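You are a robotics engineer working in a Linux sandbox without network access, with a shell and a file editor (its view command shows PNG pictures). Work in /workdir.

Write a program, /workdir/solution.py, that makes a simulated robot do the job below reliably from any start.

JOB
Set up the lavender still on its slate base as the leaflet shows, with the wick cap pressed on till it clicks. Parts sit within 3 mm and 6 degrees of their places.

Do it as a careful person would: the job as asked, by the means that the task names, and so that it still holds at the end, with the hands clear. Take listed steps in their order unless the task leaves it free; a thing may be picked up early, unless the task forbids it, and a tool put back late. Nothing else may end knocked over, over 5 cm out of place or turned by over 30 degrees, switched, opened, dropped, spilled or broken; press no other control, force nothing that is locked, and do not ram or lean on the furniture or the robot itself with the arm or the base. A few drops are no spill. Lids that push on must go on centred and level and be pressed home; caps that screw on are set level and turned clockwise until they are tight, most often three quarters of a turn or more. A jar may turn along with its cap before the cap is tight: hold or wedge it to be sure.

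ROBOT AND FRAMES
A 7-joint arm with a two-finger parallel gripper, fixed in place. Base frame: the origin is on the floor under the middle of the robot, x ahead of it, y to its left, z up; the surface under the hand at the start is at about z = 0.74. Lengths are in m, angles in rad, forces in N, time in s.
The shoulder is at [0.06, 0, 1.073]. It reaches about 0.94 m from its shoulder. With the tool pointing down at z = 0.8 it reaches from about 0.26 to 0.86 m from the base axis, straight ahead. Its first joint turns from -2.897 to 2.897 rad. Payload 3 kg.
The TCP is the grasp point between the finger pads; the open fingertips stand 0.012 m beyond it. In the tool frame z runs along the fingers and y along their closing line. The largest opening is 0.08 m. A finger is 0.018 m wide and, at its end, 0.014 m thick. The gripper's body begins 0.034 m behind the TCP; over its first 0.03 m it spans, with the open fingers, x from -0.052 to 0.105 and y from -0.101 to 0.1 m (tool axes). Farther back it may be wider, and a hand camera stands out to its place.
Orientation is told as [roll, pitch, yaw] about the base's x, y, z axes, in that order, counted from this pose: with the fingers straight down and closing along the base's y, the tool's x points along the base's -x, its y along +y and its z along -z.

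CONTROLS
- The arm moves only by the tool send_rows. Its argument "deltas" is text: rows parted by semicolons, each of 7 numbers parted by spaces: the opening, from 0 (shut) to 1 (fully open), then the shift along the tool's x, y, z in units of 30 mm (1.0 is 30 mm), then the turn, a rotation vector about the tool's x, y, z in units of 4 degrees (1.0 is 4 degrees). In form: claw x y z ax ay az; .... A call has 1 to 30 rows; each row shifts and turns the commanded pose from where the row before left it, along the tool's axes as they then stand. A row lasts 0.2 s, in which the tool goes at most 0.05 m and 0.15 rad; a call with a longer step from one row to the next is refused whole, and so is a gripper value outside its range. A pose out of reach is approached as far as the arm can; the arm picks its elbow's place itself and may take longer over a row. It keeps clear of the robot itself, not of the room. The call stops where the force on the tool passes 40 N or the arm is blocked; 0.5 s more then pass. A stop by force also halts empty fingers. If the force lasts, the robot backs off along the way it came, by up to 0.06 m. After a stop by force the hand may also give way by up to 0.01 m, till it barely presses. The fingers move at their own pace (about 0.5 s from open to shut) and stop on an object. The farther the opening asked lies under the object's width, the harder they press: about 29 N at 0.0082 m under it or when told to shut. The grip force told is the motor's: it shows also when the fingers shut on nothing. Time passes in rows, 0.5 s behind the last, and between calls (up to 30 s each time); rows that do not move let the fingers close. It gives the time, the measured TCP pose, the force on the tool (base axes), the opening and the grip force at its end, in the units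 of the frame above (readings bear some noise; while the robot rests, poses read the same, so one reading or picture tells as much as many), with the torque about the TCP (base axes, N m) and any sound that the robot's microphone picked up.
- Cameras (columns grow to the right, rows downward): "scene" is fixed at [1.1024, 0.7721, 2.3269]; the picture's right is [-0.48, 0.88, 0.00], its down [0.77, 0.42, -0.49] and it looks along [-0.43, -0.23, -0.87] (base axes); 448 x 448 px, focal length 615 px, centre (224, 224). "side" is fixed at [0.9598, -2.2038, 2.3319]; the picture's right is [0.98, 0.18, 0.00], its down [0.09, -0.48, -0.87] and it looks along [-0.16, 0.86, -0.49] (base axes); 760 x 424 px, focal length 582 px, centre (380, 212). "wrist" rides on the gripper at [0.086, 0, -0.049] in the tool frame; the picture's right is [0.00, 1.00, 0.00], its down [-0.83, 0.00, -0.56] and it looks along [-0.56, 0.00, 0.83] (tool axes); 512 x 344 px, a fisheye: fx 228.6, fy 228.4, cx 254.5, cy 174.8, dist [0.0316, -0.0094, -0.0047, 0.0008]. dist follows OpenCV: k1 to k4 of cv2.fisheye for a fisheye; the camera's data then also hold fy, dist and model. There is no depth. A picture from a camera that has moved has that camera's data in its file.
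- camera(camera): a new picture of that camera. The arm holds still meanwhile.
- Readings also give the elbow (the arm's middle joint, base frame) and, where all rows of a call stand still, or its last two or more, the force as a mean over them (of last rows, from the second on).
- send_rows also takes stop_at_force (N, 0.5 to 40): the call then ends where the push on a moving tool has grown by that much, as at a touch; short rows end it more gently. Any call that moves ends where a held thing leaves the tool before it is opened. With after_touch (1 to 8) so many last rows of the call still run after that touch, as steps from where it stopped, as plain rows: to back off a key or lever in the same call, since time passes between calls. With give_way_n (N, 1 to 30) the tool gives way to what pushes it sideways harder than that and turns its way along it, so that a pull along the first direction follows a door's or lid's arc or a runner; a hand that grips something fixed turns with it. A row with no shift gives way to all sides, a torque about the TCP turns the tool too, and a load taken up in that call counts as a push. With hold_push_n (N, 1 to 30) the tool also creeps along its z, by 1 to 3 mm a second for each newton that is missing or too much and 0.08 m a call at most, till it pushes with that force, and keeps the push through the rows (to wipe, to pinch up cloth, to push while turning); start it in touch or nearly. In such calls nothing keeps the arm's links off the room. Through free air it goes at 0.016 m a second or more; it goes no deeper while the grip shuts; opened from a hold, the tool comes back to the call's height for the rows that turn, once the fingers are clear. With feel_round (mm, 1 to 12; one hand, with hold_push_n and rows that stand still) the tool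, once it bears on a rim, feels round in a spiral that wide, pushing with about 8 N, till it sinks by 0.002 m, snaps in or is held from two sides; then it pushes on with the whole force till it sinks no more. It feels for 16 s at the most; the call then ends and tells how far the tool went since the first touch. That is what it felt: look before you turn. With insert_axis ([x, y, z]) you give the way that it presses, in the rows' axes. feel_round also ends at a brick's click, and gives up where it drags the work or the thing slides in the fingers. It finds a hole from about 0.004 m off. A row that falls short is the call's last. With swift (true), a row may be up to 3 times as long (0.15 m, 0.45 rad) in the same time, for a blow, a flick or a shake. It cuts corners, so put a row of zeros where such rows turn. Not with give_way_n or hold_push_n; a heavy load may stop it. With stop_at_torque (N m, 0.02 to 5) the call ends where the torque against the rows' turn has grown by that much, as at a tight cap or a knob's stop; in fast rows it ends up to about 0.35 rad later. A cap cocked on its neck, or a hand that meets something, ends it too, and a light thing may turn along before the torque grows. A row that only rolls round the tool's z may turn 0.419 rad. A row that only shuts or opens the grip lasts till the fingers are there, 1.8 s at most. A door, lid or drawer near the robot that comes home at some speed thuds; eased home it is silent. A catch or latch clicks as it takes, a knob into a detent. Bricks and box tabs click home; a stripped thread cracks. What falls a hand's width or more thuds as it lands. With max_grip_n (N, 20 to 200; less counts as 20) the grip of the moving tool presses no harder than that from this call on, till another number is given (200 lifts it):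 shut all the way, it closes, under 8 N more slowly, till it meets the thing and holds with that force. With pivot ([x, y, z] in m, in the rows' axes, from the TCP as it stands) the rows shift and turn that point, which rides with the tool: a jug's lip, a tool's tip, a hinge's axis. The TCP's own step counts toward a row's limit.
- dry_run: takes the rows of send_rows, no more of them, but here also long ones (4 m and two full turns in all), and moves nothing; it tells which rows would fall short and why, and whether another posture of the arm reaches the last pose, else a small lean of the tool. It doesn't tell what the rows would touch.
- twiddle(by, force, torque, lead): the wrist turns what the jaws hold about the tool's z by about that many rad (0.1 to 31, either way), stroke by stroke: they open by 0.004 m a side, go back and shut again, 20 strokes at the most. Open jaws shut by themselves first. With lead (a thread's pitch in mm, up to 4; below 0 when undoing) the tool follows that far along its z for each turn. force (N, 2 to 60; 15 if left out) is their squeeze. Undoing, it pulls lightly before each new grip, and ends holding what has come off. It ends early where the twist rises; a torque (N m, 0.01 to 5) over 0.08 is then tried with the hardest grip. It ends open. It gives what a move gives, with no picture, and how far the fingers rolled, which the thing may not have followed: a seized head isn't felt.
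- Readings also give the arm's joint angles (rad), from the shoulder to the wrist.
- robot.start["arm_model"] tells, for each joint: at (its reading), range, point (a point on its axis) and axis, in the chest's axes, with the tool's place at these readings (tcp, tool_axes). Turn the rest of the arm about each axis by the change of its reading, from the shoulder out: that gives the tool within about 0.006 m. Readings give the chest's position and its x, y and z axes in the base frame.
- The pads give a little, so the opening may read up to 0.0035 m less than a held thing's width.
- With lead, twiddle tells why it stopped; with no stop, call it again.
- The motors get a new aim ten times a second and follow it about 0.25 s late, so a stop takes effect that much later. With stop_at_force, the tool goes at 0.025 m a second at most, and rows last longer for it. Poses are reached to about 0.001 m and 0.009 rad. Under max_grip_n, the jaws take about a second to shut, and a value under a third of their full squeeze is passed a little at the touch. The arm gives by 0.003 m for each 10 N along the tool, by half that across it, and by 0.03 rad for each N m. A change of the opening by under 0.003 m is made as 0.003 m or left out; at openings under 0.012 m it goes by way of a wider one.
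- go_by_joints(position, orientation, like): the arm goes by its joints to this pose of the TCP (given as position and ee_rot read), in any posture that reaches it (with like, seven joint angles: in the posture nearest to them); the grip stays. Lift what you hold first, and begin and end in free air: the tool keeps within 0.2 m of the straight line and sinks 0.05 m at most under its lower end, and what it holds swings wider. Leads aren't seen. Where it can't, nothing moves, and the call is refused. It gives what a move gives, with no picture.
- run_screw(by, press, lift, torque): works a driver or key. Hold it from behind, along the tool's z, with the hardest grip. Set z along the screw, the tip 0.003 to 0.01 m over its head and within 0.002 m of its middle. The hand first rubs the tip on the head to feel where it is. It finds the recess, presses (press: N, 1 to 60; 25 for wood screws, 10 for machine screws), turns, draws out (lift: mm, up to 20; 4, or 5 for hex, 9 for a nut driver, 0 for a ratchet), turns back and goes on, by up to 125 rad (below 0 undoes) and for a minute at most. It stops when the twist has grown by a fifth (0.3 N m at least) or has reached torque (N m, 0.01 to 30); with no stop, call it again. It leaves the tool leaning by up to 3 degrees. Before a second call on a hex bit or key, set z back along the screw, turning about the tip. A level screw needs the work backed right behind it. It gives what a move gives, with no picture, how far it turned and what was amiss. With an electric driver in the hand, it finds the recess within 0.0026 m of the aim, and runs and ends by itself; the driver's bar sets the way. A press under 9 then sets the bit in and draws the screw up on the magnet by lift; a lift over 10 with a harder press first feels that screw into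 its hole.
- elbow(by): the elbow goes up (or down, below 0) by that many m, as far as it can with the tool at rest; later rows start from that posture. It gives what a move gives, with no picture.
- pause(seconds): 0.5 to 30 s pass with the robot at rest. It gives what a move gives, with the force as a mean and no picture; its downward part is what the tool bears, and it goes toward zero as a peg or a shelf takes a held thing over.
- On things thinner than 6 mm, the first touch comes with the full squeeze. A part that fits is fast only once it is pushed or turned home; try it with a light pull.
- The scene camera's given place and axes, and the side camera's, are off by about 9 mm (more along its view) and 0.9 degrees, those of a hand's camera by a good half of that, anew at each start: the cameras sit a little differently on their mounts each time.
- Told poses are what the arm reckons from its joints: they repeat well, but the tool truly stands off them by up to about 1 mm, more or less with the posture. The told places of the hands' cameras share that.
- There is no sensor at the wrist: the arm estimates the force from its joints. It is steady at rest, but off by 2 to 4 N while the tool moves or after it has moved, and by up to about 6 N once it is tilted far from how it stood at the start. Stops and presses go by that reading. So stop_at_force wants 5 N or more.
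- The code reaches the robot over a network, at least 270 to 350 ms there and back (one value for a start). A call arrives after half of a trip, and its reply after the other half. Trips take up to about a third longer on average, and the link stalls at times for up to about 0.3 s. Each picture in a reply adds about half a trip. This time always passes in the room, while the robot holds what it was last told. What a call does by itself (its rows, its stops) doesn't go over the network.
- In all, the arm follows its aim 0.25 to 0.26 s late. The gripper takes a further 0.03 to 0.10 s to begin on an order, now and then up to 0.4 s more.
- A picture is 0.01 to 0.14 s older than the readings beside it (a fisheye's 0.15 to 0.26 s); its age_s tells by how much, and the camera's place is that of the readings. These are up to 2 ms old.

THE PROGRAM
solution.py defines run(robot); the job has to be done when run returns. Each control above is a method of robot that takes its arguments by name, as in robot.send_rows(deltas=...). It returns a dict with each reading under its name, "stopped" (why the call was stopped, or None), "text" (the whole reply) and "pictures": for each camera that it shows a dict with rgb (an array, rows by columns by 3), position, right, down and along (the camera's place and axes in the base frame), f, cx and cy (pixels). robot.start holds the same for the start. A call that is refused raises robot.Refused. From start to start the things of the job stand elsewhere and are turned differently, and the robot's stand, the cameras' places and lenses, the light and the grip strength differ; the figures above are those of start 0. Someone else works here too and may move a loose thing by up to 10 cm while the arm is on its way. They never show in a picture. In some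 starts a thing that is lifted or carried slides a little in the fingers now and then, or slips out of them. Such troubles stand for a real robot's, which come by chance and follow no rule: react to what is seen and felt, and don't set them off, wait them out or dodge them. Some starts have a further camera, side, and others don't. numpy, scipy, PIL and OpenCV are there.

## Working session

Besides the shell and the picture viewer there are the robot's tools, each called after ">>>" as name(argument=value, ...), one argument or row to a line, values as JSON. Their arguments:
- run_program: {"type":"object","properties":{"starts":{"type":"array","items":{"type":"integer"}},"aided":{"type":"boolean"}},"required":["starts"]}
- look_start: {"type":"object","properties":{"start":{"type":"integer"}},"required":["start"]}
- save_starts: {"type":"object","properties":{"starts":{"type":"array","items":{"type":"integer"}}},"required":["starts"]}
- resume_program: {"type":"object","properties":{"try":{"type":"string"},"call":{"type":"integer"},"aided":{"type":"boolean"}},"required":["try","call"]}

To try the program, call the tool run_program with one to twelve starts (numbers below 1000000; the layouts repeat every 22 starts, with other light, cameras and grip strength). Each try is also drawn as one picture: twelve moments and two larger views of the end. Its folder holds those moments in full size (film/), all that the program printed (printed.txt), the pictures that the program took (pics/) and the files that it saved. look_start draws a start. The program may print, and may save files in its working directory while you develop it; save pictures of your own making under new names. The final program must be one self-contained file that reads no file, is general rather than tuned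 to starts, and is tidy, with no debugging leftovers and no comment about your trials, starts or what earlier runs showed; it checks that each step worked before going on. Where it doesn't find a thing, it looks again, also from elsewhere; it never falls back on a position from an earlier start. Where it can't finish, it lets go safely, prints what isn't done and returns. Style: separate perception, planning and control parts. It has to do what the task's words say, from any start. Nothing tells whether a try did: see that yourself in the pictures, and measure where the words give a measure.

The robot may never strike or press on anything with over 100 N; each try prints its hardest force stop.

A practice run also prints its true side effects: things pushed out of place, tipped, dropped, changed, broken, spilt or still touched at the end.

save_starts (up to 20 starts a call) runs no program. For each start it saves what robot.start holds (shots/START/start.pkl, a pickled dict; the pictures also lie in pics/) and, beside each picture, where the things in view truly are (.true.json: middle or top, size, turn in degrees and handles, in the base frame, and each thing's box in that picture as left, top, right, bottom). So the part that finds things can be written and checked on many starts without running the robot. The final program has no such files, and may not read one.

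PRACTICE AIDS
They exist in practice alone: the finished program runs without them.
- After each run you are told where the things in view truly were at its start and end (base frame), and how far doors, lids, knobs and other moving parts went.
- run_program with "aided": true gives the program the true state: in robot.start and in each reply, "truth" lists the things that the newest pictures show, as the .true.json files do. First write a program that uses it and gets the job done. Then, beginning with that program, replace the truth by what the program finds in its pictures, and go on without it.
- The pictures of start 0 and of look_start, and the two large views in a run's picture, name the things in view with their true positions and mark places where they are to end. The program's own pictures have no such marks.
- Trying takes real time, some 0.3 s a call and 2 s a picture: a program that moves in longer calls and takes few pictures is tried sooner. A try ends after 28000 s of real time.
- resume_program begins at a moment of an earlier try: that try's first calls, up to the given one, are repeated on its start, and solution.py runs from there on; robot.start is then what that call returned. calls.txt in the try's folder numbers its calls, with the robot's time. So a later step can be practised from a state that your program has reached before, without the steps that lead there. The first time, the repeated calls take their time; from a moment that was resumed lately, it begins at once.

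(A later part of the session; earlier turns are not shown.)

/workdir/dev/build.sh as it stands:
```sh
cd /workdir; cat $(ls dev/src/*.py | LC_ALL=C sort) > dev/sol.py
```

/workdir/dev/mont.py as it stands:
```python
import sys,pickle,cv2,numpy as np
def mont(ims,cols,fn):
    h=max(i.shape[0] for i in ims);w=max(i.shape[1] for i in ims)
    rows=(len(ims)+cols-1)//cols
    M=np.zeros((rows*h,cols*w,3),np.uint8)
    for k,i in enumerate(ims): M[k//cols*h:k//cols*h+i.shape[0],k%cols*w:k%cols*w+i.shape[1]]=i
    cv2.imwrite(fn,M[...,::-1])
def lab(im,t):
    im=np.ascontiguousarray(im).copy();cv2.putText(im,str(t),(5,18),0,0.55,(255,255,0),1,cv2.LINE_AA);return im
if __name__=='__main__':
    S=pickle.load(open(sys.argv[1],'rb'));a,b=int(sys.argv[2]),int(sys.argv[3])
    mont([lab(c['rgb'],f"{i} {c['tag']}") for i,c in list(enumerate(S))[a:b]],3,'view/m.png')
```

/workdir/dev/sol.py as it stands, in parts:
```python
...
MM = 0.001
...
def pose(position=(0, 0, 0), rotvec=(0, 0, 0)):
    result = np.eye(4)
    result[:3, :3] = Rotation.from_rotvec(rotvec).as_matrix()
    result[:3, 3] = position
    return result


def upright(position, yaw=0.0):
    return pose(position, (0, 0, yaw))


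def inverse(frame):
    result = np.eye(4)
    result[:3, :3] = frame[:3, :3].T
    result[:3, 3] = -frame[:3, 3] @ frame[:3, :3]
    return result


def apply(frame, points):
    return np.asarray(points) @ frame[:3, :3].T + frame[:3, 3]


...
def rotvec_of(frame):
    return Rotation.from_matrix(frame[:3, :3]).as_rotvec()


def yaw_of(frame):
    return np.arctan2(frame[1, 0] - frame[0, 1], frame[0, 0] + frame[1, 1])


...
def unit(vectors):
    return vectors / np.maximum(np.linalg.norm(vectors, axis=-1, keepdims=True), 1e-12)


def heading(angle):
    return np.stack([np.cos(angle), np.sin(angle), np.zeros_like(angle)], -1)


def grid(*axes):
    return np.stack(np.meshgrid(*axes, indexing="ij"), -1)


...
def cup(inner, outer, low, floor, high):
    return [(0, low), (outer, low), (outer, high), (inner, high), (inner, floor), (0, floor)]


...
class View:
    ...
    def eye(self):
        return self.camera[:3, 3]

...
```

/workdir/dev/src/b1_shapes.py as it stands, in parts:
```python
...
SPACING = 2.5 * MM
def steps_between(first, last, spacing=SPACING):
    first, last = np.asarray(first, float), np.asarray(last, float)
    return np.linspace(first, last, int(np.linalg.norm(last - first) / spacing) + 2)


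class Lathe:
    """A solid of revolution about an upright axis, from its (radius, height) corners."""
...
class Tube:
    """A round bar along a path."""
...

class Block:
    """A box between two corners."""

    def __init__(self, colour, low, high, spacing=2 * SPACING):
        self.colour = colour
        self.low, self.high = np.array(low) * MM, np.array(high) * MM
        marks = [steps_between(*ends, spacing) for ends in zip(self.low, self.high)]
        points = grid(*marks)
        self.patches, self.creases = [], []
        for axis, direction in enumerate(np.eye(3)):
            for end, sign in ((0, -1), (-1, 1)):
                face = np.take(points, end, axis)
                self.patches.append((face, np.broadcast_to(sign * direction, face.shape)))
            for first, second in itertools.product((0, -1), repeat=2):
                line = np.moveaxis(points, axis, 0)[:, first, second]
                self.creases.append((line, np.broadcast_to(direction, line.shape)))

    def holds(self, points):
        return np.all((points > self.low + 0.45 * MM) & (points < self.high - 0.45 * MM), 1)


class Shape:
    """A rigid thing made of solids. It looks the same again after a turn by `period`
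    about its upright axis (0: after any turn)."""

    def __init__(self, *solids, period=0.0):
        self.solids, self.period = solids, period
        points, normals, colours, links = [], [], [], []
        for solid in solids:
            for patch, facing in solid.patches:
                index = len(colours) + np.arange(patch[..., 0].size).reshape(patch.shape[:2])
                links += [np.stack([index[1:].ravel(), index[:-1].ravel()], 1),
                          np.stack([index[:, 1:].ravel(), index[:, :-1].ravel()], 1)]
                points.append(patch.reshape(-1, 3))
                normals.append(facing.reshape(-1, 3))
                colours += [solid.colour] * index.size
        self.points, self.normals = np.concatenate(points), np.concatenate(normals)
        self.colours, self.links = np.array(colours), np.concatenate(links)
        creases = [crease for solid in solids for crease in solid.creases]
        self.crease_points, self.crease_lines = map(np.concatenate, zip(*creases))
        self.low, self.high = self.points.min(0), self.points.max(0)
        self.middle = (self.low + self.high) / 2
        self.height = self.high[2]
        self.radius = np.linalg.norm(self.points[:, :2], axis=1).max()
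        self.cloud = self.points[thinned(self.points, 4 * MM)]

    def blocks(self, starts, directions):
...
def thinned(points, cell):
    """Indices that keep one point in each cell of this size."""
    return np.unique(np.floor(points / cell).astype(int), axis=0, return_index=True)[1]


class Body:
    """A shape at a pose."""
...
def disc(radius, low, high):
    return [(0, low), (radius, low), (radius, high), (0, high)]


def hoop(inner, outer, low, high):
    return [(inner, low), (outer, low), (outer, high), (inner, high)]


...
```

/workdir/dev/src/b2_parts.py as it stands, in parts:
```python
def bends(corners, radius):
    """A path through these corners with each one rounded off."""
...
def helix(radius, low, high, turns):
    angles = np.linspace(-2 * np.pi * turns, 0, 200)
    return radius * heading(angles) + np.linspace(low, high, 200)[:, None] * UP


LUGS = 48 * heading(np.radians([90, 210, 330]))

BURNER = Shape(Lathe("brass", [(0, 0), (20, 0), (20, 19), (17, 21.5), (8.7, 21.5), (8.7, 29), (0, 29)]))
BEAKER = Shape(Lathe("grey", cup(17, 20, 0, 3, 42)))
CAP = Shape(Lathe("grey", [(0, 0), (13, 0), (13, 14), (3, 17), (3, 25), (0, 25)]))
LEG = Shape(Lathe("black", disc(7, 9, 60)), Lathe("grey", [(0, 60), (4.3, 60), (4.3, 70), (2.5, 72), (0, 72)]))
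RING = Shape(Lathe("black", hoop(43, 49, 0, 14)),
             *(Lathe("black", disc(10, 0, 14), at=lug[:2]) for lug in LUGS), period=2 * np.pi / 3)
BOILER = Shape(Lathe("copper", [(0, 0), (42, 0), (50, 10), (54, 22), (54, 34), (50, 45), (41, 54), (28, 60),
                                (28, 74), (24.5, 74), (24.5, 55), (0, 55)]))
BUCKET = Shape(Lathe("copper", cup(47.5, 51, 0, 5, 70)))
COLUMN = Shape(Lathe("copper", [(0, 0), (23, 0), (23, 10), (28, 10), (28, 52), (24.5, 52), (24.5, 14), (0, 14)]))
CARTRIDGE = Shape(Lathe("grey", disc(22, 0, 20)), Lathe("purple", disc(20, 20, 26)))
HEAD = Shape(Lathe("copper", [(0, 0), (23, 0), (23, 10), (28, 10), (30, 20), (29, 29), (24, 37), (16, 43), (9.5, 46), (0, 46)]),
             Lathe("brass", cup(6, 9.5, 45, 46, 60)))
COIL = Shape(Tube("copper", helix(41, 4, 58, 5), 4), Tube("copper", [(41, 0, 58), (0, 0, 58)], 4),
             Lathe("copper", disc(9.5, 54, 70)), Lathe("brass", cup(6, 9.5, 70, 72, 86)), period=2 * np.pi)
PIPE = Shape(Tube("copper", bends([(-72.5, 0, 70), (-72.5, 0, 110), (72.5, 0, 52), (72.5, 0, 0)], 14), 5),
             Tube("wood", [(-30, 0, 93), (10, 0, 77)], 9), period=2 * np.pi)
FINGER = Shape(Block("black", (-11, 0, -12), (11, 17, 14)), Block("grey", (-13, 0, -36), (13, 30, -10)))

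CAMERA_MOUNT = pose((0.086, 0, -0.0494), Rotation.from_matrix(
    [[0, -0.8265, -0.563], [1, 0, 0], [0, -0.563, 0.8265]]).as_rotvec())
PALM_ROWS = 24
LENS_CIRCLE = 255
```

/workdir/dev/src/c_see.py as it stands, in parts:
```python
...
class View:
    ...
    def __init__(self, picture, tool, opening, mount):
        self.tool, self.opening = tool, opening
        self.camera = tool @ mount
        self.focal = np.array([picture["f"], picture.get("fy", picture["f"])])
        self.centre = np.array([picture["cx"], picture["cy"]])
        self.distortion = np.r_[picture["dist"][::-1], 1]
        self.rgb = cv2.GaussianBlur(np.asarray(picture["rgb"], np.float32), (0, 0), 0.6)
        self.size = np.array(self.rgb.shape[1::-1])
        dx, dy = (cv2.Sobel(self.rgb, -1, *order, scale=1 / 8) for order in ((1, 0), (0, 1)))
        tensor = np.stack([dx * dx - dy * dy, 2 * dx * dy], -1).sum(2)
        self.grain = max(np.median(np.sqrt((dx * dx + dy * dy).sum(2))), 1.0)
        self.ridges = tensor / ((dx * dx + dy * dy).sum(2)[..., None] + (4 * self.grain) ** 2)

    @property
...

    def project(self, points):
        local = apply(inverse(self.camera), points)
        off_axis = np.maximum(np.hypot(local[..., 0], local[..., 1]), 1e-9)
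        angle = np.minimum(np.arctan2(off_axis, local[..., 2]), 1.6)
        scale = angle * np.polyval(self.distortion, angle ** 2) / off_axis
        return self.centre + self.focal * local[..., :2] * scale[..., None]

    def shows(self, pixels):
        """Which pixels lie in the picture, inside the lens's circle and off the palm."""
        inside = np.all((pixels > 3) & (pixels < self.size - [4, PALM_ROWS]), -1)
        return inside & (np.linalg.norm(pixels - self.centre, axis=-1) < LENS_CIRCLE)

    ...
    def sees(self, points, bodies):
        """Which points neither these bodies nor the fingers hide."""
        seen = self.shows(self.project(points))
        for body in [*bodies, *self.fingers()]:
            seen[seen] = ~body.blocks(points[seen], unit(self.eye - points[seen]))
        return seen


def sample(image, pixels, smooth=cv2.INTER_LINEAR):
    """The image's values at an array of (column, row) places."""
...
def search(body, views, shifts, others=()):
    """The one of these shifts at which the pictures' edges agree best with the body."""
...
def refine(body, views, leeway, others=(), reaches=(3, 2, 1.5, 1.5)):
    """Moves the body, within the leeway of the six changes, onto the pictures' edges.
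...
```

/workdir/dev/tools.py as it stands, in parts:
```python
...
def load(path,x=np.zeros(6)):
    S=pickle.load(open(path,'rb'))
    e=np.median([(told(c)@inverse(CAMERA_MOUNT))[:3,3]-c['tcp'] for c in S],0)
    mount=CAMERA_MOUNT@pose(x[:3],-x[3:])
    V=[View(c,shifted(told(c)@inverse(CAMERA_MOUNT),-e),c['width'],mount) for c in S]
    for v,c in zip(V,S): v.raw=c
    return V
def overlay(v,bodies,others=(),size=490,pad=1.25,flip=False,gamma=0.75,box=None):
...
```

View /workdir/view/m.png

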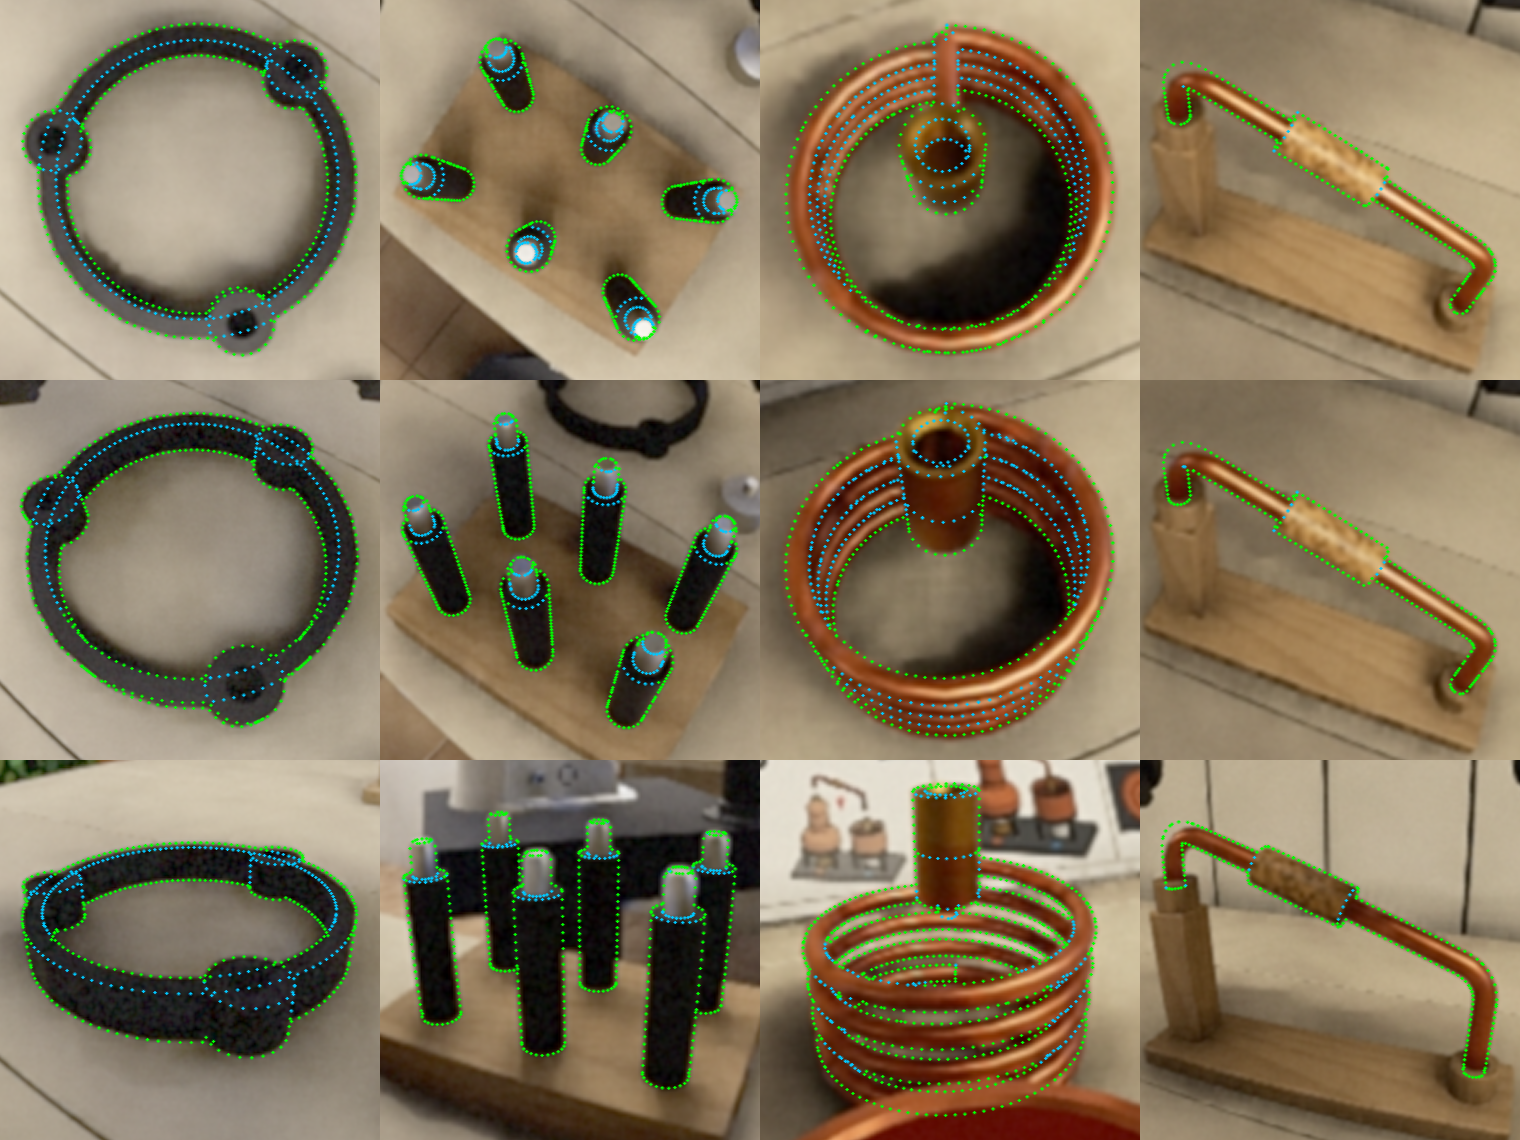

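```bash
cd /workdir; python - <<'E'
p='dev/src/b2_parts.py';s=open(p).read()
a=s.index('LUGS =');b=s.index('FINGER =')
s=s[:a]+'''LUGS = 48 * heading(np.radians([90, 210, 330]))
FLAME, DROP = np.array([[-72.5, 0, 0], [72.5, 0, 0]])
HOLES = np.concatenate([FLAME + LUGS, DROP + LUGS])

SLATE = Shape(Block("slate", (-150, -70, 0), (150, 70, 18)),
              *(Lathe("white", hoop(4.5, 7.7, 17, 18.3), at=hole[:2]) for hole in HOLES),
              Lathe("brass", hoop(21.5, 25.5, 17, 22), at=FLAME[:2]),
              Lathe("grey", hoop(21.5, 25.5, 17, 22), at=DROP[:2]), period=2 * np.pi)
BURNER = Shape(Lathe("brass", [(0, 0), (20, 0), (20, 19.5), (18, 22), (8.3, 22), (8.3, 29), (0, 29)]))
BEAKER = Shape(Lathe("grey", cup(17, 20, 0, 3, 42)))
CAP = Shape(Lathe("grey", [(0, 0), (13, 0), (13, 14.3), (3, 17.5), (3, 25.3), (0, 25.3)]))
LEG = Shape(Lathe("black", disc(7, 11, 61)),
            Lathe("grey", [(0, 0), (4, 0), (4, 70), (2.8, 72), (0, 72)]))
RING = Shape(Lathe("black", hoop(44.6, 50.5, 0, 14)),
             *(Lathe("black", disc(10, 0, 14), at=lug[:2]) for lug in LUGS), period=2 * np.pi / 3)
BOILER = Shape(Lathe("copper", [(0, 0), (43, 0), (43, 6), (51, 7), (53.5, 22), (54, 34), (49.6, 44.7), (41, 54), (28, 59),
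                                (28, 74), (24.3, 74), (24.3, 55), (0, 55)]))
BUCKET = Shape(Lathe("copper", [(0, 0), (43, 0), (43, 6), (51, 6), (51, 70), (47.7, 70), (47.7, 7), (0, 7)]))
COLUMN = Shape(Lathe("copper", [(0, 0), (22.7, 0), (22.7, 9.5), (28, 9.5), (28, 52), (24.3, 52), (24.3, 14), (0, 14)]))
CARTRIDGE = Shape(Lathe("grey", disc(22, 0, 20)), Lathe("purple", [(0, 20), (20.5, 20), (19, 24), (0, 24)]))
HEAD = Shape(Lathe("copper", [(0, 0), (22.7, 0), (22.7, 9.5), (28, 9.5), (30, 20), (29.3, 28.7), (24, 37.3), (16, 43), (9.4, 46), (0, 46)]),
             Lathe("brass", cup(5.8, 9.4, 45, 46, 60)))
COIL = Shape(Tube("copper", helix(41.2, 3.8, 49.8, 4), 3.4), Tube("copper", [(41.2, 0, 49.8), (0, 0, 56)], 3.4),
             Lathe("copper", disc(9.4, 54, 69)), Lathe("brass", cup(5.8, 9.4, 69, 71, 86)), period=2 * np.pi)
PIPE = Shape(Tube("copper", bends([(-72.5, 0, 70), (-72.5, 0, 109), (72.5, 0, 55), (72.5, 0, 0)], 13), 5),
             Tube("wood", [(-24.7, 0, 91.2), (14.7, 0, 76.5)], 9), period=2 * np.pi)
'''+s[b:]
open(p,'w').write(s)
E
cat > dev/src/c2_cal.py <<'E'

def calibrate(views, slate):
    """Fits the camera's mount to the slate's holes as these views show them. Gives the
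    mount, the slate, and how far (px) the views still disagree."""
    holes = (HOLES + [0, 0, 18.3]) * MM
    sightings = []
    for view in views:
        guess, _ = search(slate, [view], shifts_within(12 * MM, MM, rise=6 * MM))
        fitted, shown = refine(guess, [view], [5 * MM] * 3 + [0.02] * 3, reaches=(4, 3, 2, 1.5, 1.5))
        points = apply(fitted.frame, holes)
        seen = view.sees(points, []) & (shown > 0.4)
        sightings.append((view, holes[seen], view.project(points[seen])))

    def misses(unknown):
        mount = CAMERA_MOUNT @ pose(unknown[:3], unknown[3:6])
        frame = upright(unknown[6:9], unknown[9])
        return np.concatenate([(view.project(apply(frame, points), view.tool @ mount) - pixels).ravel()
                               for view, points, pixels in sightings] + [unknown[:6] * 20])

    start = np.r_[np.zeros(6), slate.frame[:3, 3], yaw_of(slate.frame)]
    fit = least_squares(misses, start, x_scale=MM, loss="soft_l1", f_scale=0.5)
    spread = fit.fun.std() if len(fit.fun) > 40 else np.inf
    return (CAMERA_MOUNT @ pose(fit.x[:3], fit.x[3:6]),
            Body(SLATE, upright(fit.x[6:9], fit.x[9])), spread)


def shifts_within(reach, step, rise=0.0):
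    marks = np.arange(-reach, reach + step / 2, step)
    shifts = grid(marks, marks, np.linspace(-rise, rise, 1 + 2 * int(np.ceil(rise / step / 2)))).reshape(-1, 3)
    return shifts[np.linalg.norm(shifts[:, :2], axis=1) < reach + step / 2]

E
mv dev/src/c_see.py dev/src/c1_see.py
python - <<'E'
p='/workdir/dev/src/c1_see.py';s=open(p).read()
s=s.replace("""    def project(self, points):
        local = apply(inverse(self.camera), points)""","""    def project(self, points, camera=None):
        local = apply(inverse(self.camera if camera is None else camera), points)""")
open(p,'w').write(s)
E
sh dev/build.sh
cat >> dev/tools.py <<'E'
def truths(V):
    T={}
    for v in V:
        for t in v.raw.get('truth') or []: T[(t['name'],tuple(np.round(t['centre'],2)))]=t
    return list(T.values())
def tbody(t,sh): return Body(sh,upright((*t['centre'][:2],t['foot_top_z'][0]),np.radians(t['yaw'])))
E
cat > dev/f3.py <<'E'
from tools import *
M={}
for k in range(10):
    V=load(f'runs/007_start{k}/shots.pkl');t0=time.time()
    sl=[t for t in truths(V[10:]) if t['name']=='slate base']
    m,b,sp=calibrate(V[10:],tbody(sl[-1],SLATE));d=inverse(CAMERA_MOUNT)@m;M[k]=(m,b.frame)
    print(k,len(sl),'mount',d[:3,3]*1000,np.degrees(rotvec_of(d)),'slate',(b.frame[:3,3]-tbody(sl[-1],SLATE).frame[:3,3])*1000,np.degrees(yaw_of(b.frame)).round(1),sl[-1]['yaw'],sl[-1]['foot_top_z'],round(sp,2),round(time.time()-t0,1))
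pickle.dump(M,open('dev/mounts007.pkl','wb'))
for v in V: v.camera=v.tool@m
mont([overlay(v,[b],size=500,pad=1.05) for v in V[10:]],3,'view/m.png')
E
python dev/f3.py
```

```text
0 1 mount [0.8  1.04 6.4 ] [0.37 0.33 0.4 ] slate [0.86 0.16 0.27] -45.0 -45.0 [0.74, 0.762] 0.14 0.6
1 1 mount [-1.56 -3.28  0.23] [ 0.03  0.54 -0.05] slate [-0.31  0.71  1.06] 99.2 99.0 [0.74, 0.762] 0.11 0.5
2 1 mount [ 2.09 -0.44 -9.09] [ 0.05 -0.35 -0.03] slate [0.19 0.88 1.48] 135.0 135.0 [0.74, 0.762] 0.12 0.5
3 1 mount [-1.54  0.21  0.23] [ 0.   -0.21 -0.02] slate [0.34 0.17 0.2 ] -47.8 -48.0 [0.74, 0.762] 0.1 0.5
4 1 mount [-2.11  2.96 12.02] [-0.45  0.05  0.14] slate [0.17 0.71 0.47] -36.6 -37.0 [0.74, 0.762] 0.08 0.5
5 1 mount [-0.66  3.42 -4.43] [-0.11  0.22  0.22] slate [-0.03  0.55  0.43] -51.1 -51.0 [0.74, 0.762] 0.09 0.5
6 1 mount [-1.94 -1.53  5.75] [-0.79  0.02 -0.06] slate [0.31 0.16 1.84] -47.9 -48.0 [0.74, 0.762] 0.17 0.5
7 1 mount [ 3.14 -5.67  2.5 ] [-0.04  0.02  0.16] slate [ 0.59 -0.68  0.46] -47.8 -48.0 [0.74, 0.762] 0.11 0.5
8 1 mount [-2.35 -4.62 -1.26] [-0.03 -0.07  0.14] slate [-0.51  0.09  0.53] 67.6 68.0 [0.74, 0.762] 0.11 0.5
9 1 mount [-6.38  3.47  2.34] [0.03 0.47 0.43] slate [-0.03 -0.04  0.31] -43.4 -43.0 [0.74, 0.762] 0.14 0.5
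```

```bash
cd /workdir; cat >> dev/tools.py <<'E'
NAMES={'slate base':SLATE,'spirit burner':BURNER,'small beaker':BEAKER,'wick cap':CAP,'iron leg':LEG,'trivet ring':RING,'copper boiler':BOILER,'cooling bucket':BUCKET,'copper column':COLUMN,'lavender cartridge':CARTRIDGE,'onion head':HEAD}
def load7(k):
    V=load(f'/workdir/runs/007_start{k}/shots.pkl');m,sl=pickle.load(open('/workdir/dev/mounts007.pkl','rb'))[k]
    for v in V: v.camera=v.tool@m
    return V,Body(SLATE,sl)
E
cat > dev/f4.py <<'E'
from tools import *
import collections
D=collections.defaultdict(list);names=set()
for k in range(10):
    V,sl=load7(k)
    P=grid(np.arange(0.4,0.75,0.01),np.radians(np.arange(15,85,1.)));P=P[...,:1]*heading(P[...,1])+[0.06,0,0.74];P=P.reshape(-1,3)
    ref=[np.median(sample(v.rgb,v.project(P[v.sees(P,[])])),0) for v in V[:10]]
    print(k,np.median(ref,0),np.array(ref)[:,1].round(0),[round(float(v.grain),1) for v in V[:3]])
    T=truths(V[:10]);names|={t['name'] for t in T}
    B=[(t['name'],tbody(t,NAMES[t['name']])) for t in T if t['name'] in NAMES and t['name']!='trivet ring']
    for v,r in zip(V[:10],ref):
        def tint(c): 
            l=np.log((c+8)/(r+8));return np.c_[l[:,1],l[:,0]-l[:,1],l[:,1]-l[:,2]]
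        for n,b in B:
            i=np.arange(0,len(b.shape.points),7);p=apply(b.frame,b.shape.points[i]);nn=b.shape.normals[i]@b.frame[:3,:3].T
            ok=(nn*unit(v.eye-p)).sum(1)>0.5;ok[ok]=v.sees(p[ok],[q for _,q in B])
            if ok.sum():
                c=tint(sample(v.rgb,v.project(p[ok])))
                for col in set(b.shape.colours[i][ok]): D[n,col].append(c[b.shape.colours[i][ok]==col])
        D['table',''].append(tint(sample(v.rgb,v.project(P[v.sees(P,[q for _,q in B])]))))
print(names)
for key,c in sorted(D.items()):
    c=np.concatenate(c);print(f'{key[0]:20}{key[1]:7}',*[np.percentile(c[:,j],[5,25,50,75,95]) for j in range(3)])
E
python dev/f4.py
```

```text
0 [143.25 119.23  92.1 ] [ 97. 124. 120. 118. 131. 124. 108. 123. 111. 106.] [3.9, 3.9, 3.7]
1 [150.87 139.24 109.91] [138. 138. 140. 141. 145. 125. 129. 142. 141. 132.] [4.5, 4.0, 3.6]
2 [168.8  143.06 100.71] [140. 141. 145. 153. 155. 112. 128. 152. 164. 135.] [4.0, 3.9, 3.8]
3 [153.59 129.53 100.31] [127. 117. 144. 132. 132. 103. 103. 133. 136. 128.] [4.5, 4.1, 4.7]
4 [183.29 147.13 105.36] [150. 148. 147. 139. 148. 126. 132. 143. 150. 149.] [4.1, 4.2, 4.1]
5 [176.22 144.68 103.04] [166. 136. 144. 131. 131. 157. 145. 168. 178. 137.] [4.4, 4.6, 4.7]
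6 [133.25 104.03  73.95] [109. 105. 104. 112. 115.  86.  87. 104. 104.  91.] [5.0, 4.8, 4.6]
7 [110.92  98.01  79.73] [ 66.  97.  98. 101. 124.  99.  98. 102.  98.  93.] [3.9, 3.9, 3.7]
8 [148.24 128.8   96.88] [122. 147. 128. 133. 144. 125. 140. 129. 124. 128.] [4.3, 4.3, 3.8]
9 [166.97 133.15 102.91] [141. 142. 117. 125. 111. 121. 113. 148. 145. 147.] [4.3, 5.3, 4.5]
{'leaflet', 'spirit burner', 'cooling coil', 'copper column', 'swan neck pipe', 'small beaker', 'slate base', 'lavender cartridge', 'onion head', 'trivet ring', 'wick cap', 'copper boiler', 'cooling bucket', 'iron leg'}
cooling bucket      copper  [-2.47 -1.49 -0.89 -0.45  0.38] [0.05 0.53 0.75 1.24 1.67] [-0.07  0.26  0.5   0.74  0.97]
copper boiler       copper  [-1.84 -1.11 -0.84 -0.57  0.24] [0.13 0.54 0.64 0.73 1.16] [0.07 0.38 0.55 0.69 0.85]
copper column       copper  [-2.55 -2.1  -1.46 -0.77 -0.22] [0.19 0.54 0.71 0.95 1.6 ] [-0.1   0.14  0.33  0.55  0.81]
iron leg            black   [-2.65 -2.4  -2.07 -1.34 -0.51] [-0.09  0.    0.08  0.17  0.28] [-0.2  -0.07  0.05  0.18  0.34]
iron leg            grey    [-1.4  -0.66 -0.35 -0.1   0.22] [-0.14 -0.08 -0.04  0.02  0.15] [-0.21 -0.11 -0.03  0.05  0.25]
lavender cartridge  grey    [-0.76 -0.49 -0.33 -0.16  0.08] [-0.13 -0.05 -0.02  0.02  0.1 ] [-0.49 -0.28 -0.13  0.01  0.07]
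lavender cartridge  purple  [-0.93 -0.68 -0.53 -0.34 -0.14] [0.04 0.14 0.2  0.23 0.28] [-0.91 -0.86 -0.82 -0.72 -0.42]
onion head          brass   [-1.94 -1.25 -0.87 -0.45  0.2 ] [-0.03  0.17  0.37  0.56  0.85] [0.09 0.41 0.63 0.86 1.14]
onion head          copper  [-1.31 -0.98 -0.74 -0.38  0.42] [0.02 0.44 0.6  0.69 0.78] [0.09 0.41 0.58 0.74 0.89]
slate base          brass   [-1.62 -1.23 -0.96 -0.67 -0.19] [-0.15 -0.07 -0.01  0.06  0.15] [-0.23 -0.16 -0.05  0.16  0.32]
slate base          grey    [-1.23 -0.88 -0.6  -0.29  0.08] [-0.21 -0.16 -0.13 -0.1  -0.07] [-0.25 -0.21 -0.18 -0.15 -0.09]
slate base          slate   [-1.06 -0.69 -0.49 -0.31 -0.03] [-0.24 -0.18 -0.14 -0.11 -0.03] [-0.27 -0.24 -0.21 -0.17 -0.02]
slate base          white   [-0.37 -0.1   0.06  0.22  0.45] [-0.21 -0.16 -0.13 -0.1  -0.08] [-0.22 -0.2  -0.18 -0.15 -0.1 ]
small beaker        grey    [-0.98 -0.36 -0.    0.26  0.47] [-0.19 -0.14 -0.11 -0.08 -0.02] [-0.23 -0.2  -0.16 -0.11  0.  ]
spirit burner       brass   [-1.36 -0.99 -0.74 -0.45  0.01] [0.04 0.16 0.25 0.32 0.44] [0.22 0.66 0.93 1.12 1.36]
table                       [-0.71 -0.07  0.14  0.29  0.47] [-0.13 -0.07 -0.04 -0.01  0.15] [-0.08 -0.03  0.    0.04  0.24]
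wick cap            grey    [-0.27 -0.02  0.24  0.55  0.74] [-0.2  -0.17 -0.15 -0.12 -0.06] [-0.26 -0.21 -0.18 -0.12  0.06]
```

```bash
cd /workdir; cat > dev/f5.py <<'E'
from tools import *
ims=[]
for k in range(10):
    V,sl=load7(k)
    for t in truths(V):
        if t['name'] in('leaflet','cooling coil','swan neck pipe'): print(k,t['name'],t['centre'],t['size'],t['yaw'],t['tilt'],t['foot_top_z'])
    if k in (0,1,2,4,6,7):
        P=grid(np.arange(1.15,-0.25,-0.0028),np.arange(1.15,-0.25,-0.0028),[0.745])[:,:,0]
        acc=[]
        for v in V[:10]:
            px=v.project(P);c=sample(v.rgb,px);c[~(v.shows(px)&(px[...,1]<240))]=np.nan;acc.append(c)
        ims.append(lab(np.nan_to_num(np.nanmedian(acc,0)).clip(0,255).astype(np.uint8),k))
mont(ims,3,'view/m.png')
E
python dev/f5.py 2>&1 | grep -v -i warn
```

```text
  ims.append(lab(np.nan_to_num(np.nanmedian(acc,0)).clip(0,255).astype(np.uint8),k))
2 cooling coil [0.795, 0.197, 0.783] [0.09, 0.09, 0.086] 95.0 0 [0.74, 0.826]
2 swan neck pipe [0.356, 0.794, 0.807] [0.158, 0.018, 0.11] -75.0 0 [0.752, 0.862]
3 cooling coil [0.817, 0.188, 0.783] [0.09, 0.09, 0.086] -87.0 0 [0.74, 0.826]
3 swan neck pipe [0.302, 0.774, 0.807] [0.158, 0.018, 0.11] -32.0 0 [0.752, 0.862]
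6 cooling coil [0.774, 0.213, 0.783] [0.09, 0.09, 0.086] -114.0 0 [0.74, 0.826]
6 swan neck pipe [0.442, 0.827, 0.807] [0.158, 0.018, 0.11] -71.0 0 [0.752, 0.862]
6 leaflet [0.857, 0.496, 0.873] [0.42, 0.193, 0.265] -43.0 0 [0.74, 1.005]
```

View /workdir/view/m.png

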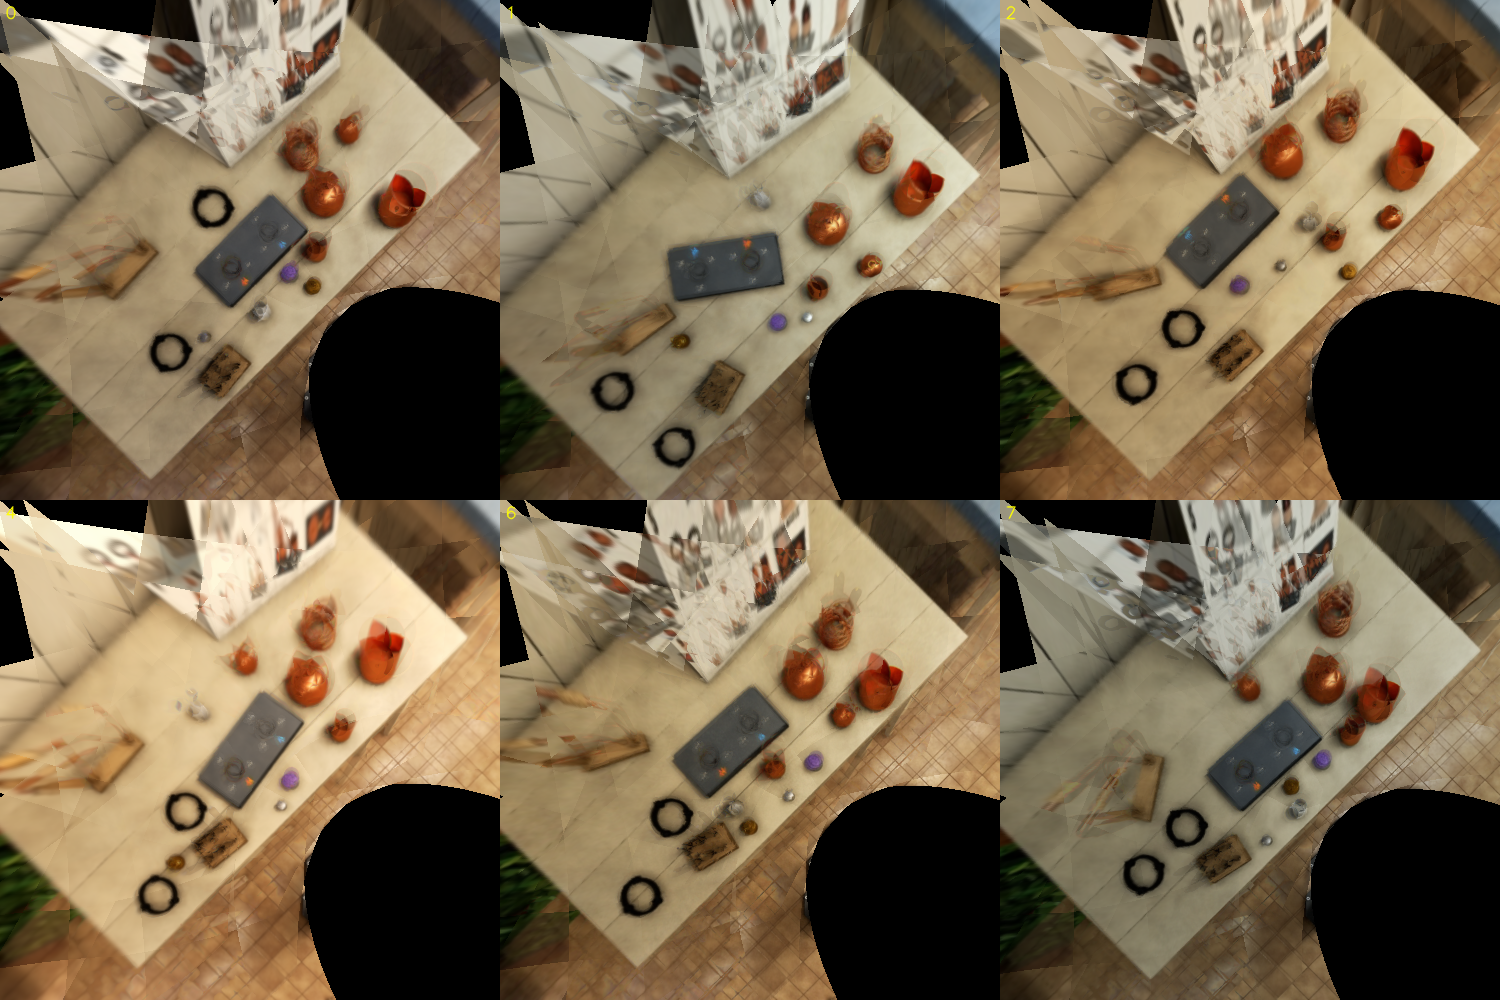

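```bash
cd /workdir; python - <<'E'
p='dev/src/b1_shapes.py';s=open(p).read()
a=s.index('class Block');b=s.index('class Shape')
s=s[:a]+'''class Block:
    """A box between two corners, leaning back about the x axis by `lean`."""

    def __init__(self, colour, low, high, lean=0.0, spacing=2 * SPACING):
        self.colour = colour
        self.low, self.high = np.array(low) * MM, np.array(high) * MM
        self.axes = Rotation.from_euler("x", lean).as_matrix()
        points = grid(*(steps_between(*ends, spacing) for ends in zip(self.low, self.high)))
        points = points @ self.axes
        self.patches, self.creases = [], []
        for axis, direction in enumerate(self.axes):
            for end, sign in ((0, -1), (-1, 1)):
                face = np.take(points, end, axis)
                self.patches.append((face, np.broadcast_to(sign * direction, face.shape)))
            for first, second in itertools.product((0, -1), repeat=2):
                line = np.moveaxis(points, axis, 0)[:, first, second]
                self.creases.append((line, np.broadcast_to(direction, line.shape)))

    def holds(self, points):
        local = points @ self.axes.T
        return np.all((local > self.low + 0.45 * MM) & (local < self.high - 0.45 * MM), 1)


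'''+s[b:]
open(p,'w').write(s)
p='dev/src/b2_parts.py';s=open(p).read()
s=s.replace('"slate"','"grey"').replace('"white"','"grey"')
s=s.replace('FINGER =','''RACK = Shape(Block("wood", (-62, -42, 0), (62, 42, 20)), period=np.pi)
STAND = Shape(Block("wood", (-90, -20, 0), (90, 20, 12)), Block("wood", (-81.5, -9, 11), (-63.5, 9, 80)),
              Lathe("wood", disc(9, 79, 92), at=(-72.5, 0)), Lathe("wood", disc(9, 11, 22), at=(72.5, 0)),
              period=2 * np.pi)
LEAFLET = Shape(Block("grey", (-210, 0, 0), (210, 4, 297), lean=0.49, spacing=10 * MM), period=2 * np.pi)
FINGER =''')
open(p,'w').write(s)
p='dev/src/c1_see.py';s=open(p).read()
s=s.replace("""        self.grain = max(np.median(np.sqrt((dx * dx + dy * dy).sum(2))), 1.0)
        self.ridges = tensor / ((dx * dx + dy * dy).sum(2)[..., None] + (4 * self.grain) ** 2)
""","""        power = (dx * dx + dy * dy).sum(2)
        self.grain = max(np.sqrt(np.percentile(power[40:240, 100:400], 20)), 1.0)
        self.ridges = tensor / (power[..., None] + (4 * self.grain) ** 2)
""")
open(p,'w').write(s)
E
cat > dev/src/c3_find.py <<'E'

# Brightness, red over green and green over blue (logarithms, counted from the table top's)
# of each colour: their usual values and their spreads.
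COLOURS = {
    "copper": ((-1.0, 0.75, 0.50), (0.8, 0.28, 0.30)),
    "brass": ((-0.8, 0.28, 0.90), (0.6, 0.14, 0.28)),
    "purple": ((-0.6, 0.22, -0.80), (0.4, 0.12, 0.18)),
    "black": ((-2.3, 0.10, 0.00), (0.5, 0.16, 0.20)),
    "grey": ((-0.3, -0.10, -0.20), (0.6, 0.07, 0.07)),
    "wood": ((-0.6, 0.24, 0.28), (0.4, 0.08, 0.10)),
    "table": ((-0.2, 0.00, 0.00), (0.4, 0.05, 0.06)),
}


def tint(rgb):
    red, green, blue = np.moveaxis(np.log(np.maximum(rgb, 0) + 8), -1, 0)
    return np.stack([green, red - green, green - blue], -1)


def table_tint(views):
    """The tint of the table top, as the commonest one in the middle of the pictures."""
    tints = np.concatenate([tint(view.rgb[60:230:4, 150:360:4]).reshape(-1, 3) for view in views])
    tints = tints[tints[:, 0] > np.percentile(tints[:, 0], 40)]
    middle = np.median(tints, 0)
    for width in (0.2, 0.1, 0.06, 0.06):
        middle = np.median(tints[np.linalg.norm((tints - middle)[:, 1:], axis=1) < width], 0)
    return middle


def colour_odds(view, table):
    """For each colour, an image of how likely each pixel is to show it."""
    tints = tint(view.rgb) - table
    odds = {name: np.exp(-0.5 * (((tints - usual) / spread) ** 2).sum(-1)) / np.prod(spread)
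            for name, (usual, spread) in COLOURS.items()}
    total = sum(odds.values()) + 0.01
    return {name: (value / total).astype(np.float32) for name, value in odds.items()}


def colour_share(body, views, others=()):
    """The share of the body's visible surface that has its colour in the pictures."""
    shape, values = body.shape, [np.zeros(1)]
    points = apply(body.frame, shape.points[shape.sparse])
    normals = shape.normals[shape.sparse] @ body.frame[:3, :3].T
    for view in views:
        seen = np.sum(normals * unit(view.eye - points), 1) > 0.4
        seen[seen] = view.sees(points[seen], [body, *others])
        for colour in set(shape.colours[shape.sparse][seen]):
            chosen = seen & (shape.colours[shape.sparse] == colour)
            values.append(sample(view.odds[colour], view.project(points[chosen])))
    return np.concatenate(values).mean()


class ColourVolume:
    """The space over a stretch of the table, with the colours that the views agree on."""

    CELL, LAYER, LAYERS = 4 * MM, 8 * MM, 16

    def __init__(self, views, low, high, level):
        self.low, self.level = np.asarray(low, float), level
        self.cells = grid(level + self.LAYER * (np.arange(self.LAYERS) + 0.5),
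                          *map(np.arange, low, high, [self.CELL] * 2))[..., [1, 2, 0]]
        self.views, self.layers = views, {}
        self.pixels = [view.project(self.cells).astype(np.float32) for view in views]
        self.seen = [view.shows(pixels) & (pixels[..., 1] < FINGER_ROW)
                     for view, pixels in zip(views, self.pixels)]

    def colour(self, name):
        if name not in self.layers:
            votes = sum(sample(view.odds[name], pixels) * seen
                        for view, pixels, seen in zip(self.views, self.pixels, self.seen))
            self.layers[name] = (votes / (sum(self.seen) + 0.3)).astype(np.float32) ** 2
        return self.layers[name]

    def match(self, shape, yaw):
        """Over the stretch: how well the shape's colours fill it and end at its skin."""
        low = shape.sparse[shape.points[shape.sparse, 2] < self.LAYER * self.LAYERS]
        chosen = low[np.linspace(0, len(low) - 1, 90).astype(int)]
        aside = shape.points[chosen] + 10 * MM * shape.normals[chosen]
        free = (aside[:, 2] > 0) & (cKDTree(shape.cloud).query(aside)[0] > 8 * MM)
        score = np.zeros(self.cells.shape[1:3], np.float32)
        for points, colours, weight in ((shape.points[chosen], shape.colours[chosen], 1.0),
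                                        (aside[free], shape.colours[chosen][free], -0.8)):
            for point, colour in zip(apply(upright((0, 0, 0), yaw), points), colours):
                layer = self.colour(colour)[min(int(point[2] / self.LAYER), self.LAYERS - 1)]
                shift = np.c_[np.eye(2), -np.rint(point[1::-1] / self.CELL)]
                score += weight / len(points) * cv2.warpAffine(layer, shift, layer.shape[::-1],
                                                               flags=cv2.INTER_NEAREST)
        return score

    def candidates(self, shape, count, foot=0.0):
        """The likeliest places of the shape, standing with its foot this high."""
        yaws = np.arange(0, shape.period, 8 * MM / shape.radius) if shape.period else [0.0]
        scores = np.array([self.match(shape, yaw) for yaw in yaws])
        best = scores.max(0)
        peaks = np.argwhere((best == ndimage.maximum_filter(best, 7)) & (best > 0.02))
        peaks = sorted(peaks, key=lambda peak: -best[tuple(peak)])[:count]
        return [Body(shape, upright((*self.low + peak * self.CELL, self.level + foot),
                                    yaws[scores[:, peak[0], peak[1]].argmax()])) for peak in peaks]


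def nearest_views(views, body, count):
    """The views that show the body largest."""
    middle = apply(body.frame, body.shape.middle)
    showing = [view for view in views if view.sees(middle[None], [])[0]]
    return sorted(showing, key=lambda view: np.linalg.norm(view.eye - middle))[:count]


def settle(body, views, reach, others=()):
    """Fits a body that stands upright within `reach` of where it is thought to be. Gives
    it back with the fit's quality (0 to 1)."""
    shape = body.shape
    turns = [0.0]
    if shape.period:
        span = min(shape.period / 2, 2 * reach / shape.radius)
        turns = np.linspace(-span, span, 1 + 2 * int(span * shape.radius / (2.5 * MM)))
    shifts = shifts_within(reach, max(reach / 8, MM))
    body, _ = max((search(Body(shape, body.frame @ upright((0, 0, 0), turn)), views, shifts, others)
                   for turn in turns), key=lambda found: found[1])
    body, shown = refine(body, views, [5 * MM, 5 * MM, 0, 0, 0, 0.1 * bool(shape.period)], others)
    return body, shown * np.sqrt(colour_share(body, views, others))

E
python - <<'E'
p='/workdir/dev/src/b1_shapes.py';s=open(p).read()
s=s.replace("""        self.cloud = self.points[thinned(self.points, 4 * MM)]
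""","""        self.sparse = thinned(self.points, max(self.radius / 16, 4 * MM))
        self.cloud = self.points[thinned(self.points, 4 * MM)]
""")
open(p,'w').write(s)
p='/workdir/dev/src/b2_parts.py';s=open(p).read()
s=s.replace("PALM_ROWS = 24\n","PALM_ROWS = 24\nFINGER_ROW = 240\n")
open(p,'w').write(s)
E
sh dev/build.sh
cat > dev/f6.py <<'E'
from tools import *
ims=[]
SH={'slate':(SLATE,0),'leaflet':(LEAFLET,0),'rack':(RACK,0),'stand':(STAND,0),'pipe':(PIPE,.012),'burner':(BURNER,0),'beaker':(BEAKER,0),'cap':(CAP,0),'leg':(LEG,.009),'ring':(RING,0),'boiler':(BOILER,0),'bucket':(BUCKET,0),'column':(COLUMN,0),'cart':(CARTRIDGE,0),'head':(HEAD,0),'coil':(COIL,0)}
for k in map(int,sys.argv[1:]):
    V,sl=load7(k);V=V[:10];t0=time.time()
    tt=table_tint(V)
    for v in V: v.odds=colour_odds(v,tt)
    vol=ColourVolume(V,(-0.2,-0.2),(1.0,1.0),sl.frame[2,3]);print(k,tt,time.time()-t0)
    for n,(sh,foot) in SH.items():
        t0=time.time();C=vol.candidates(sh,9 if n=='leg' else 4,foot);t1=time.time()
        R=[settle(b,nearest_views(V,b,3),0.008) for b in C]
        print(f'{n:8}',' '.join(f'({b.frame[0,3]:.3f},{b.frame[1,3]:.3f}'+(f',{np.degrees(yaw_of(b.frame)):.0f}' if sh.period else '')+f' {q:.2f})' for b,q in R),f'{t1-t0:.1f} {time.time()-t1:.1f}')
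    v=V[2];lb=np.argmax([v.odds[c] for c in COLOURS],0)
    pal=np.array([[255,80,0],[255,220,0],[200,0,255],[0,0,0],[120,160,255],[120,70,20],[200,200,180]],np.uint8)
    ims+=[v.rgb.clip(0,255).astype(np.uint8),pal[lb]]
mont(ims,2,'view/m.png')
E
python dev/f6.py 6
```

```text
6 [5.03 0.14 0.31] 1.7389717102050781
slate    (0.469,0.501,132 0.92) (0.417,0.616,-54 0.15) (0.540,0.422,132 0.44) (0.609,0.549,-151 0.15) 2.2 1.5
leaflet  (0.967,0.646,76 0.30) (0.955,0.505,72 0.35) (0.864,0.521,147 0.31) (0.949,0.561,78 0.33) 4.4 0.6
rack     (-0.099,0.910,-10 0.25) (-0.124,0.914,162 0.22) (-0.135,0.891,-175 0.28) (0.426,0.850,140 0.23) 0.7 0.3
stand    (0.439,0.823,-72 0.56) (-0.176,0.327,99 0.25) (0.430,0.886,-79 0.35) (0.265,0.287,-45 0.29) 1.3 0.7
pipe     (0.608,0.117,14 0.20) (0.551,0.112,-55 0.25) (0.533,0.108,110 0.19) (0.586,0.101,6 0.24) 1.3 0.8
burner   (0.234,0.450 0.83) (0.383,0.512 0.06) 0.0 0.0
beaker   (0.980,0.485 0.39) (0.984,0.689 0.42) (0.368,0.554 0.21) (0.515,0.374 0.33) 0.0 0.1
cap      (0.607,0.438 0.43) (0.423,0.565 0.41) (0.520,0.359 0.45) (0.422,0.645 0.40) 0.0 0.1
leg      (0.200,0.569 0.76) (0.179,0.603 0.79) (0.162,0.546 0.83) (0.141,0.580 0.77) (0.220,0.535 0.79) (0.183,0.512 0.77) (0.513,0.430 0.14) (0.454,0.504 0.08) (0.529,0.417 0.11) 0.1 0.2
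ring     (0.263,0.668,73 0.92) (0.042,0.753,45 0.90) (0.002,0.746,95 0.15) (0.257,0.710,4 0.13) 0.3 0.7
boiler   (0.642,0.296 0.84) (0.612,0.104 0.42) (0.668,0.325 0.27) (0.406,0.400 0.13) 0.0 0.2
bucket   (0.641,0.296 0.37) (0.610,0.096 0.67) (0.595,0.112 0.27) (0.648,0.324 0.28) 0.0 0.2
column   (0.634,0.272 0.37) (0.541,0.192 0.42) (0.397,0.378 0.73) (0.604,0.115 0.29) 0.0 0.1
cart     (0.518,0.371 0.12) (0.591,0.437 0.21) (0.417,0.629 0.24) (0.346,0.563 0.20) 0.1 0.1
head     (0.541,0.190 0.80) (0.641,0.325 0.43) (0.670,0.304 0.43) (0.395,0.378 0.48) 0.0 0.1
coil     (0.640,0.287,-0 0.45) (0.619,0.094,35 0.34) (0.774,0.212,-102 0.59) (0.722,0.255,-81 0.25) 0.7 4.3
```

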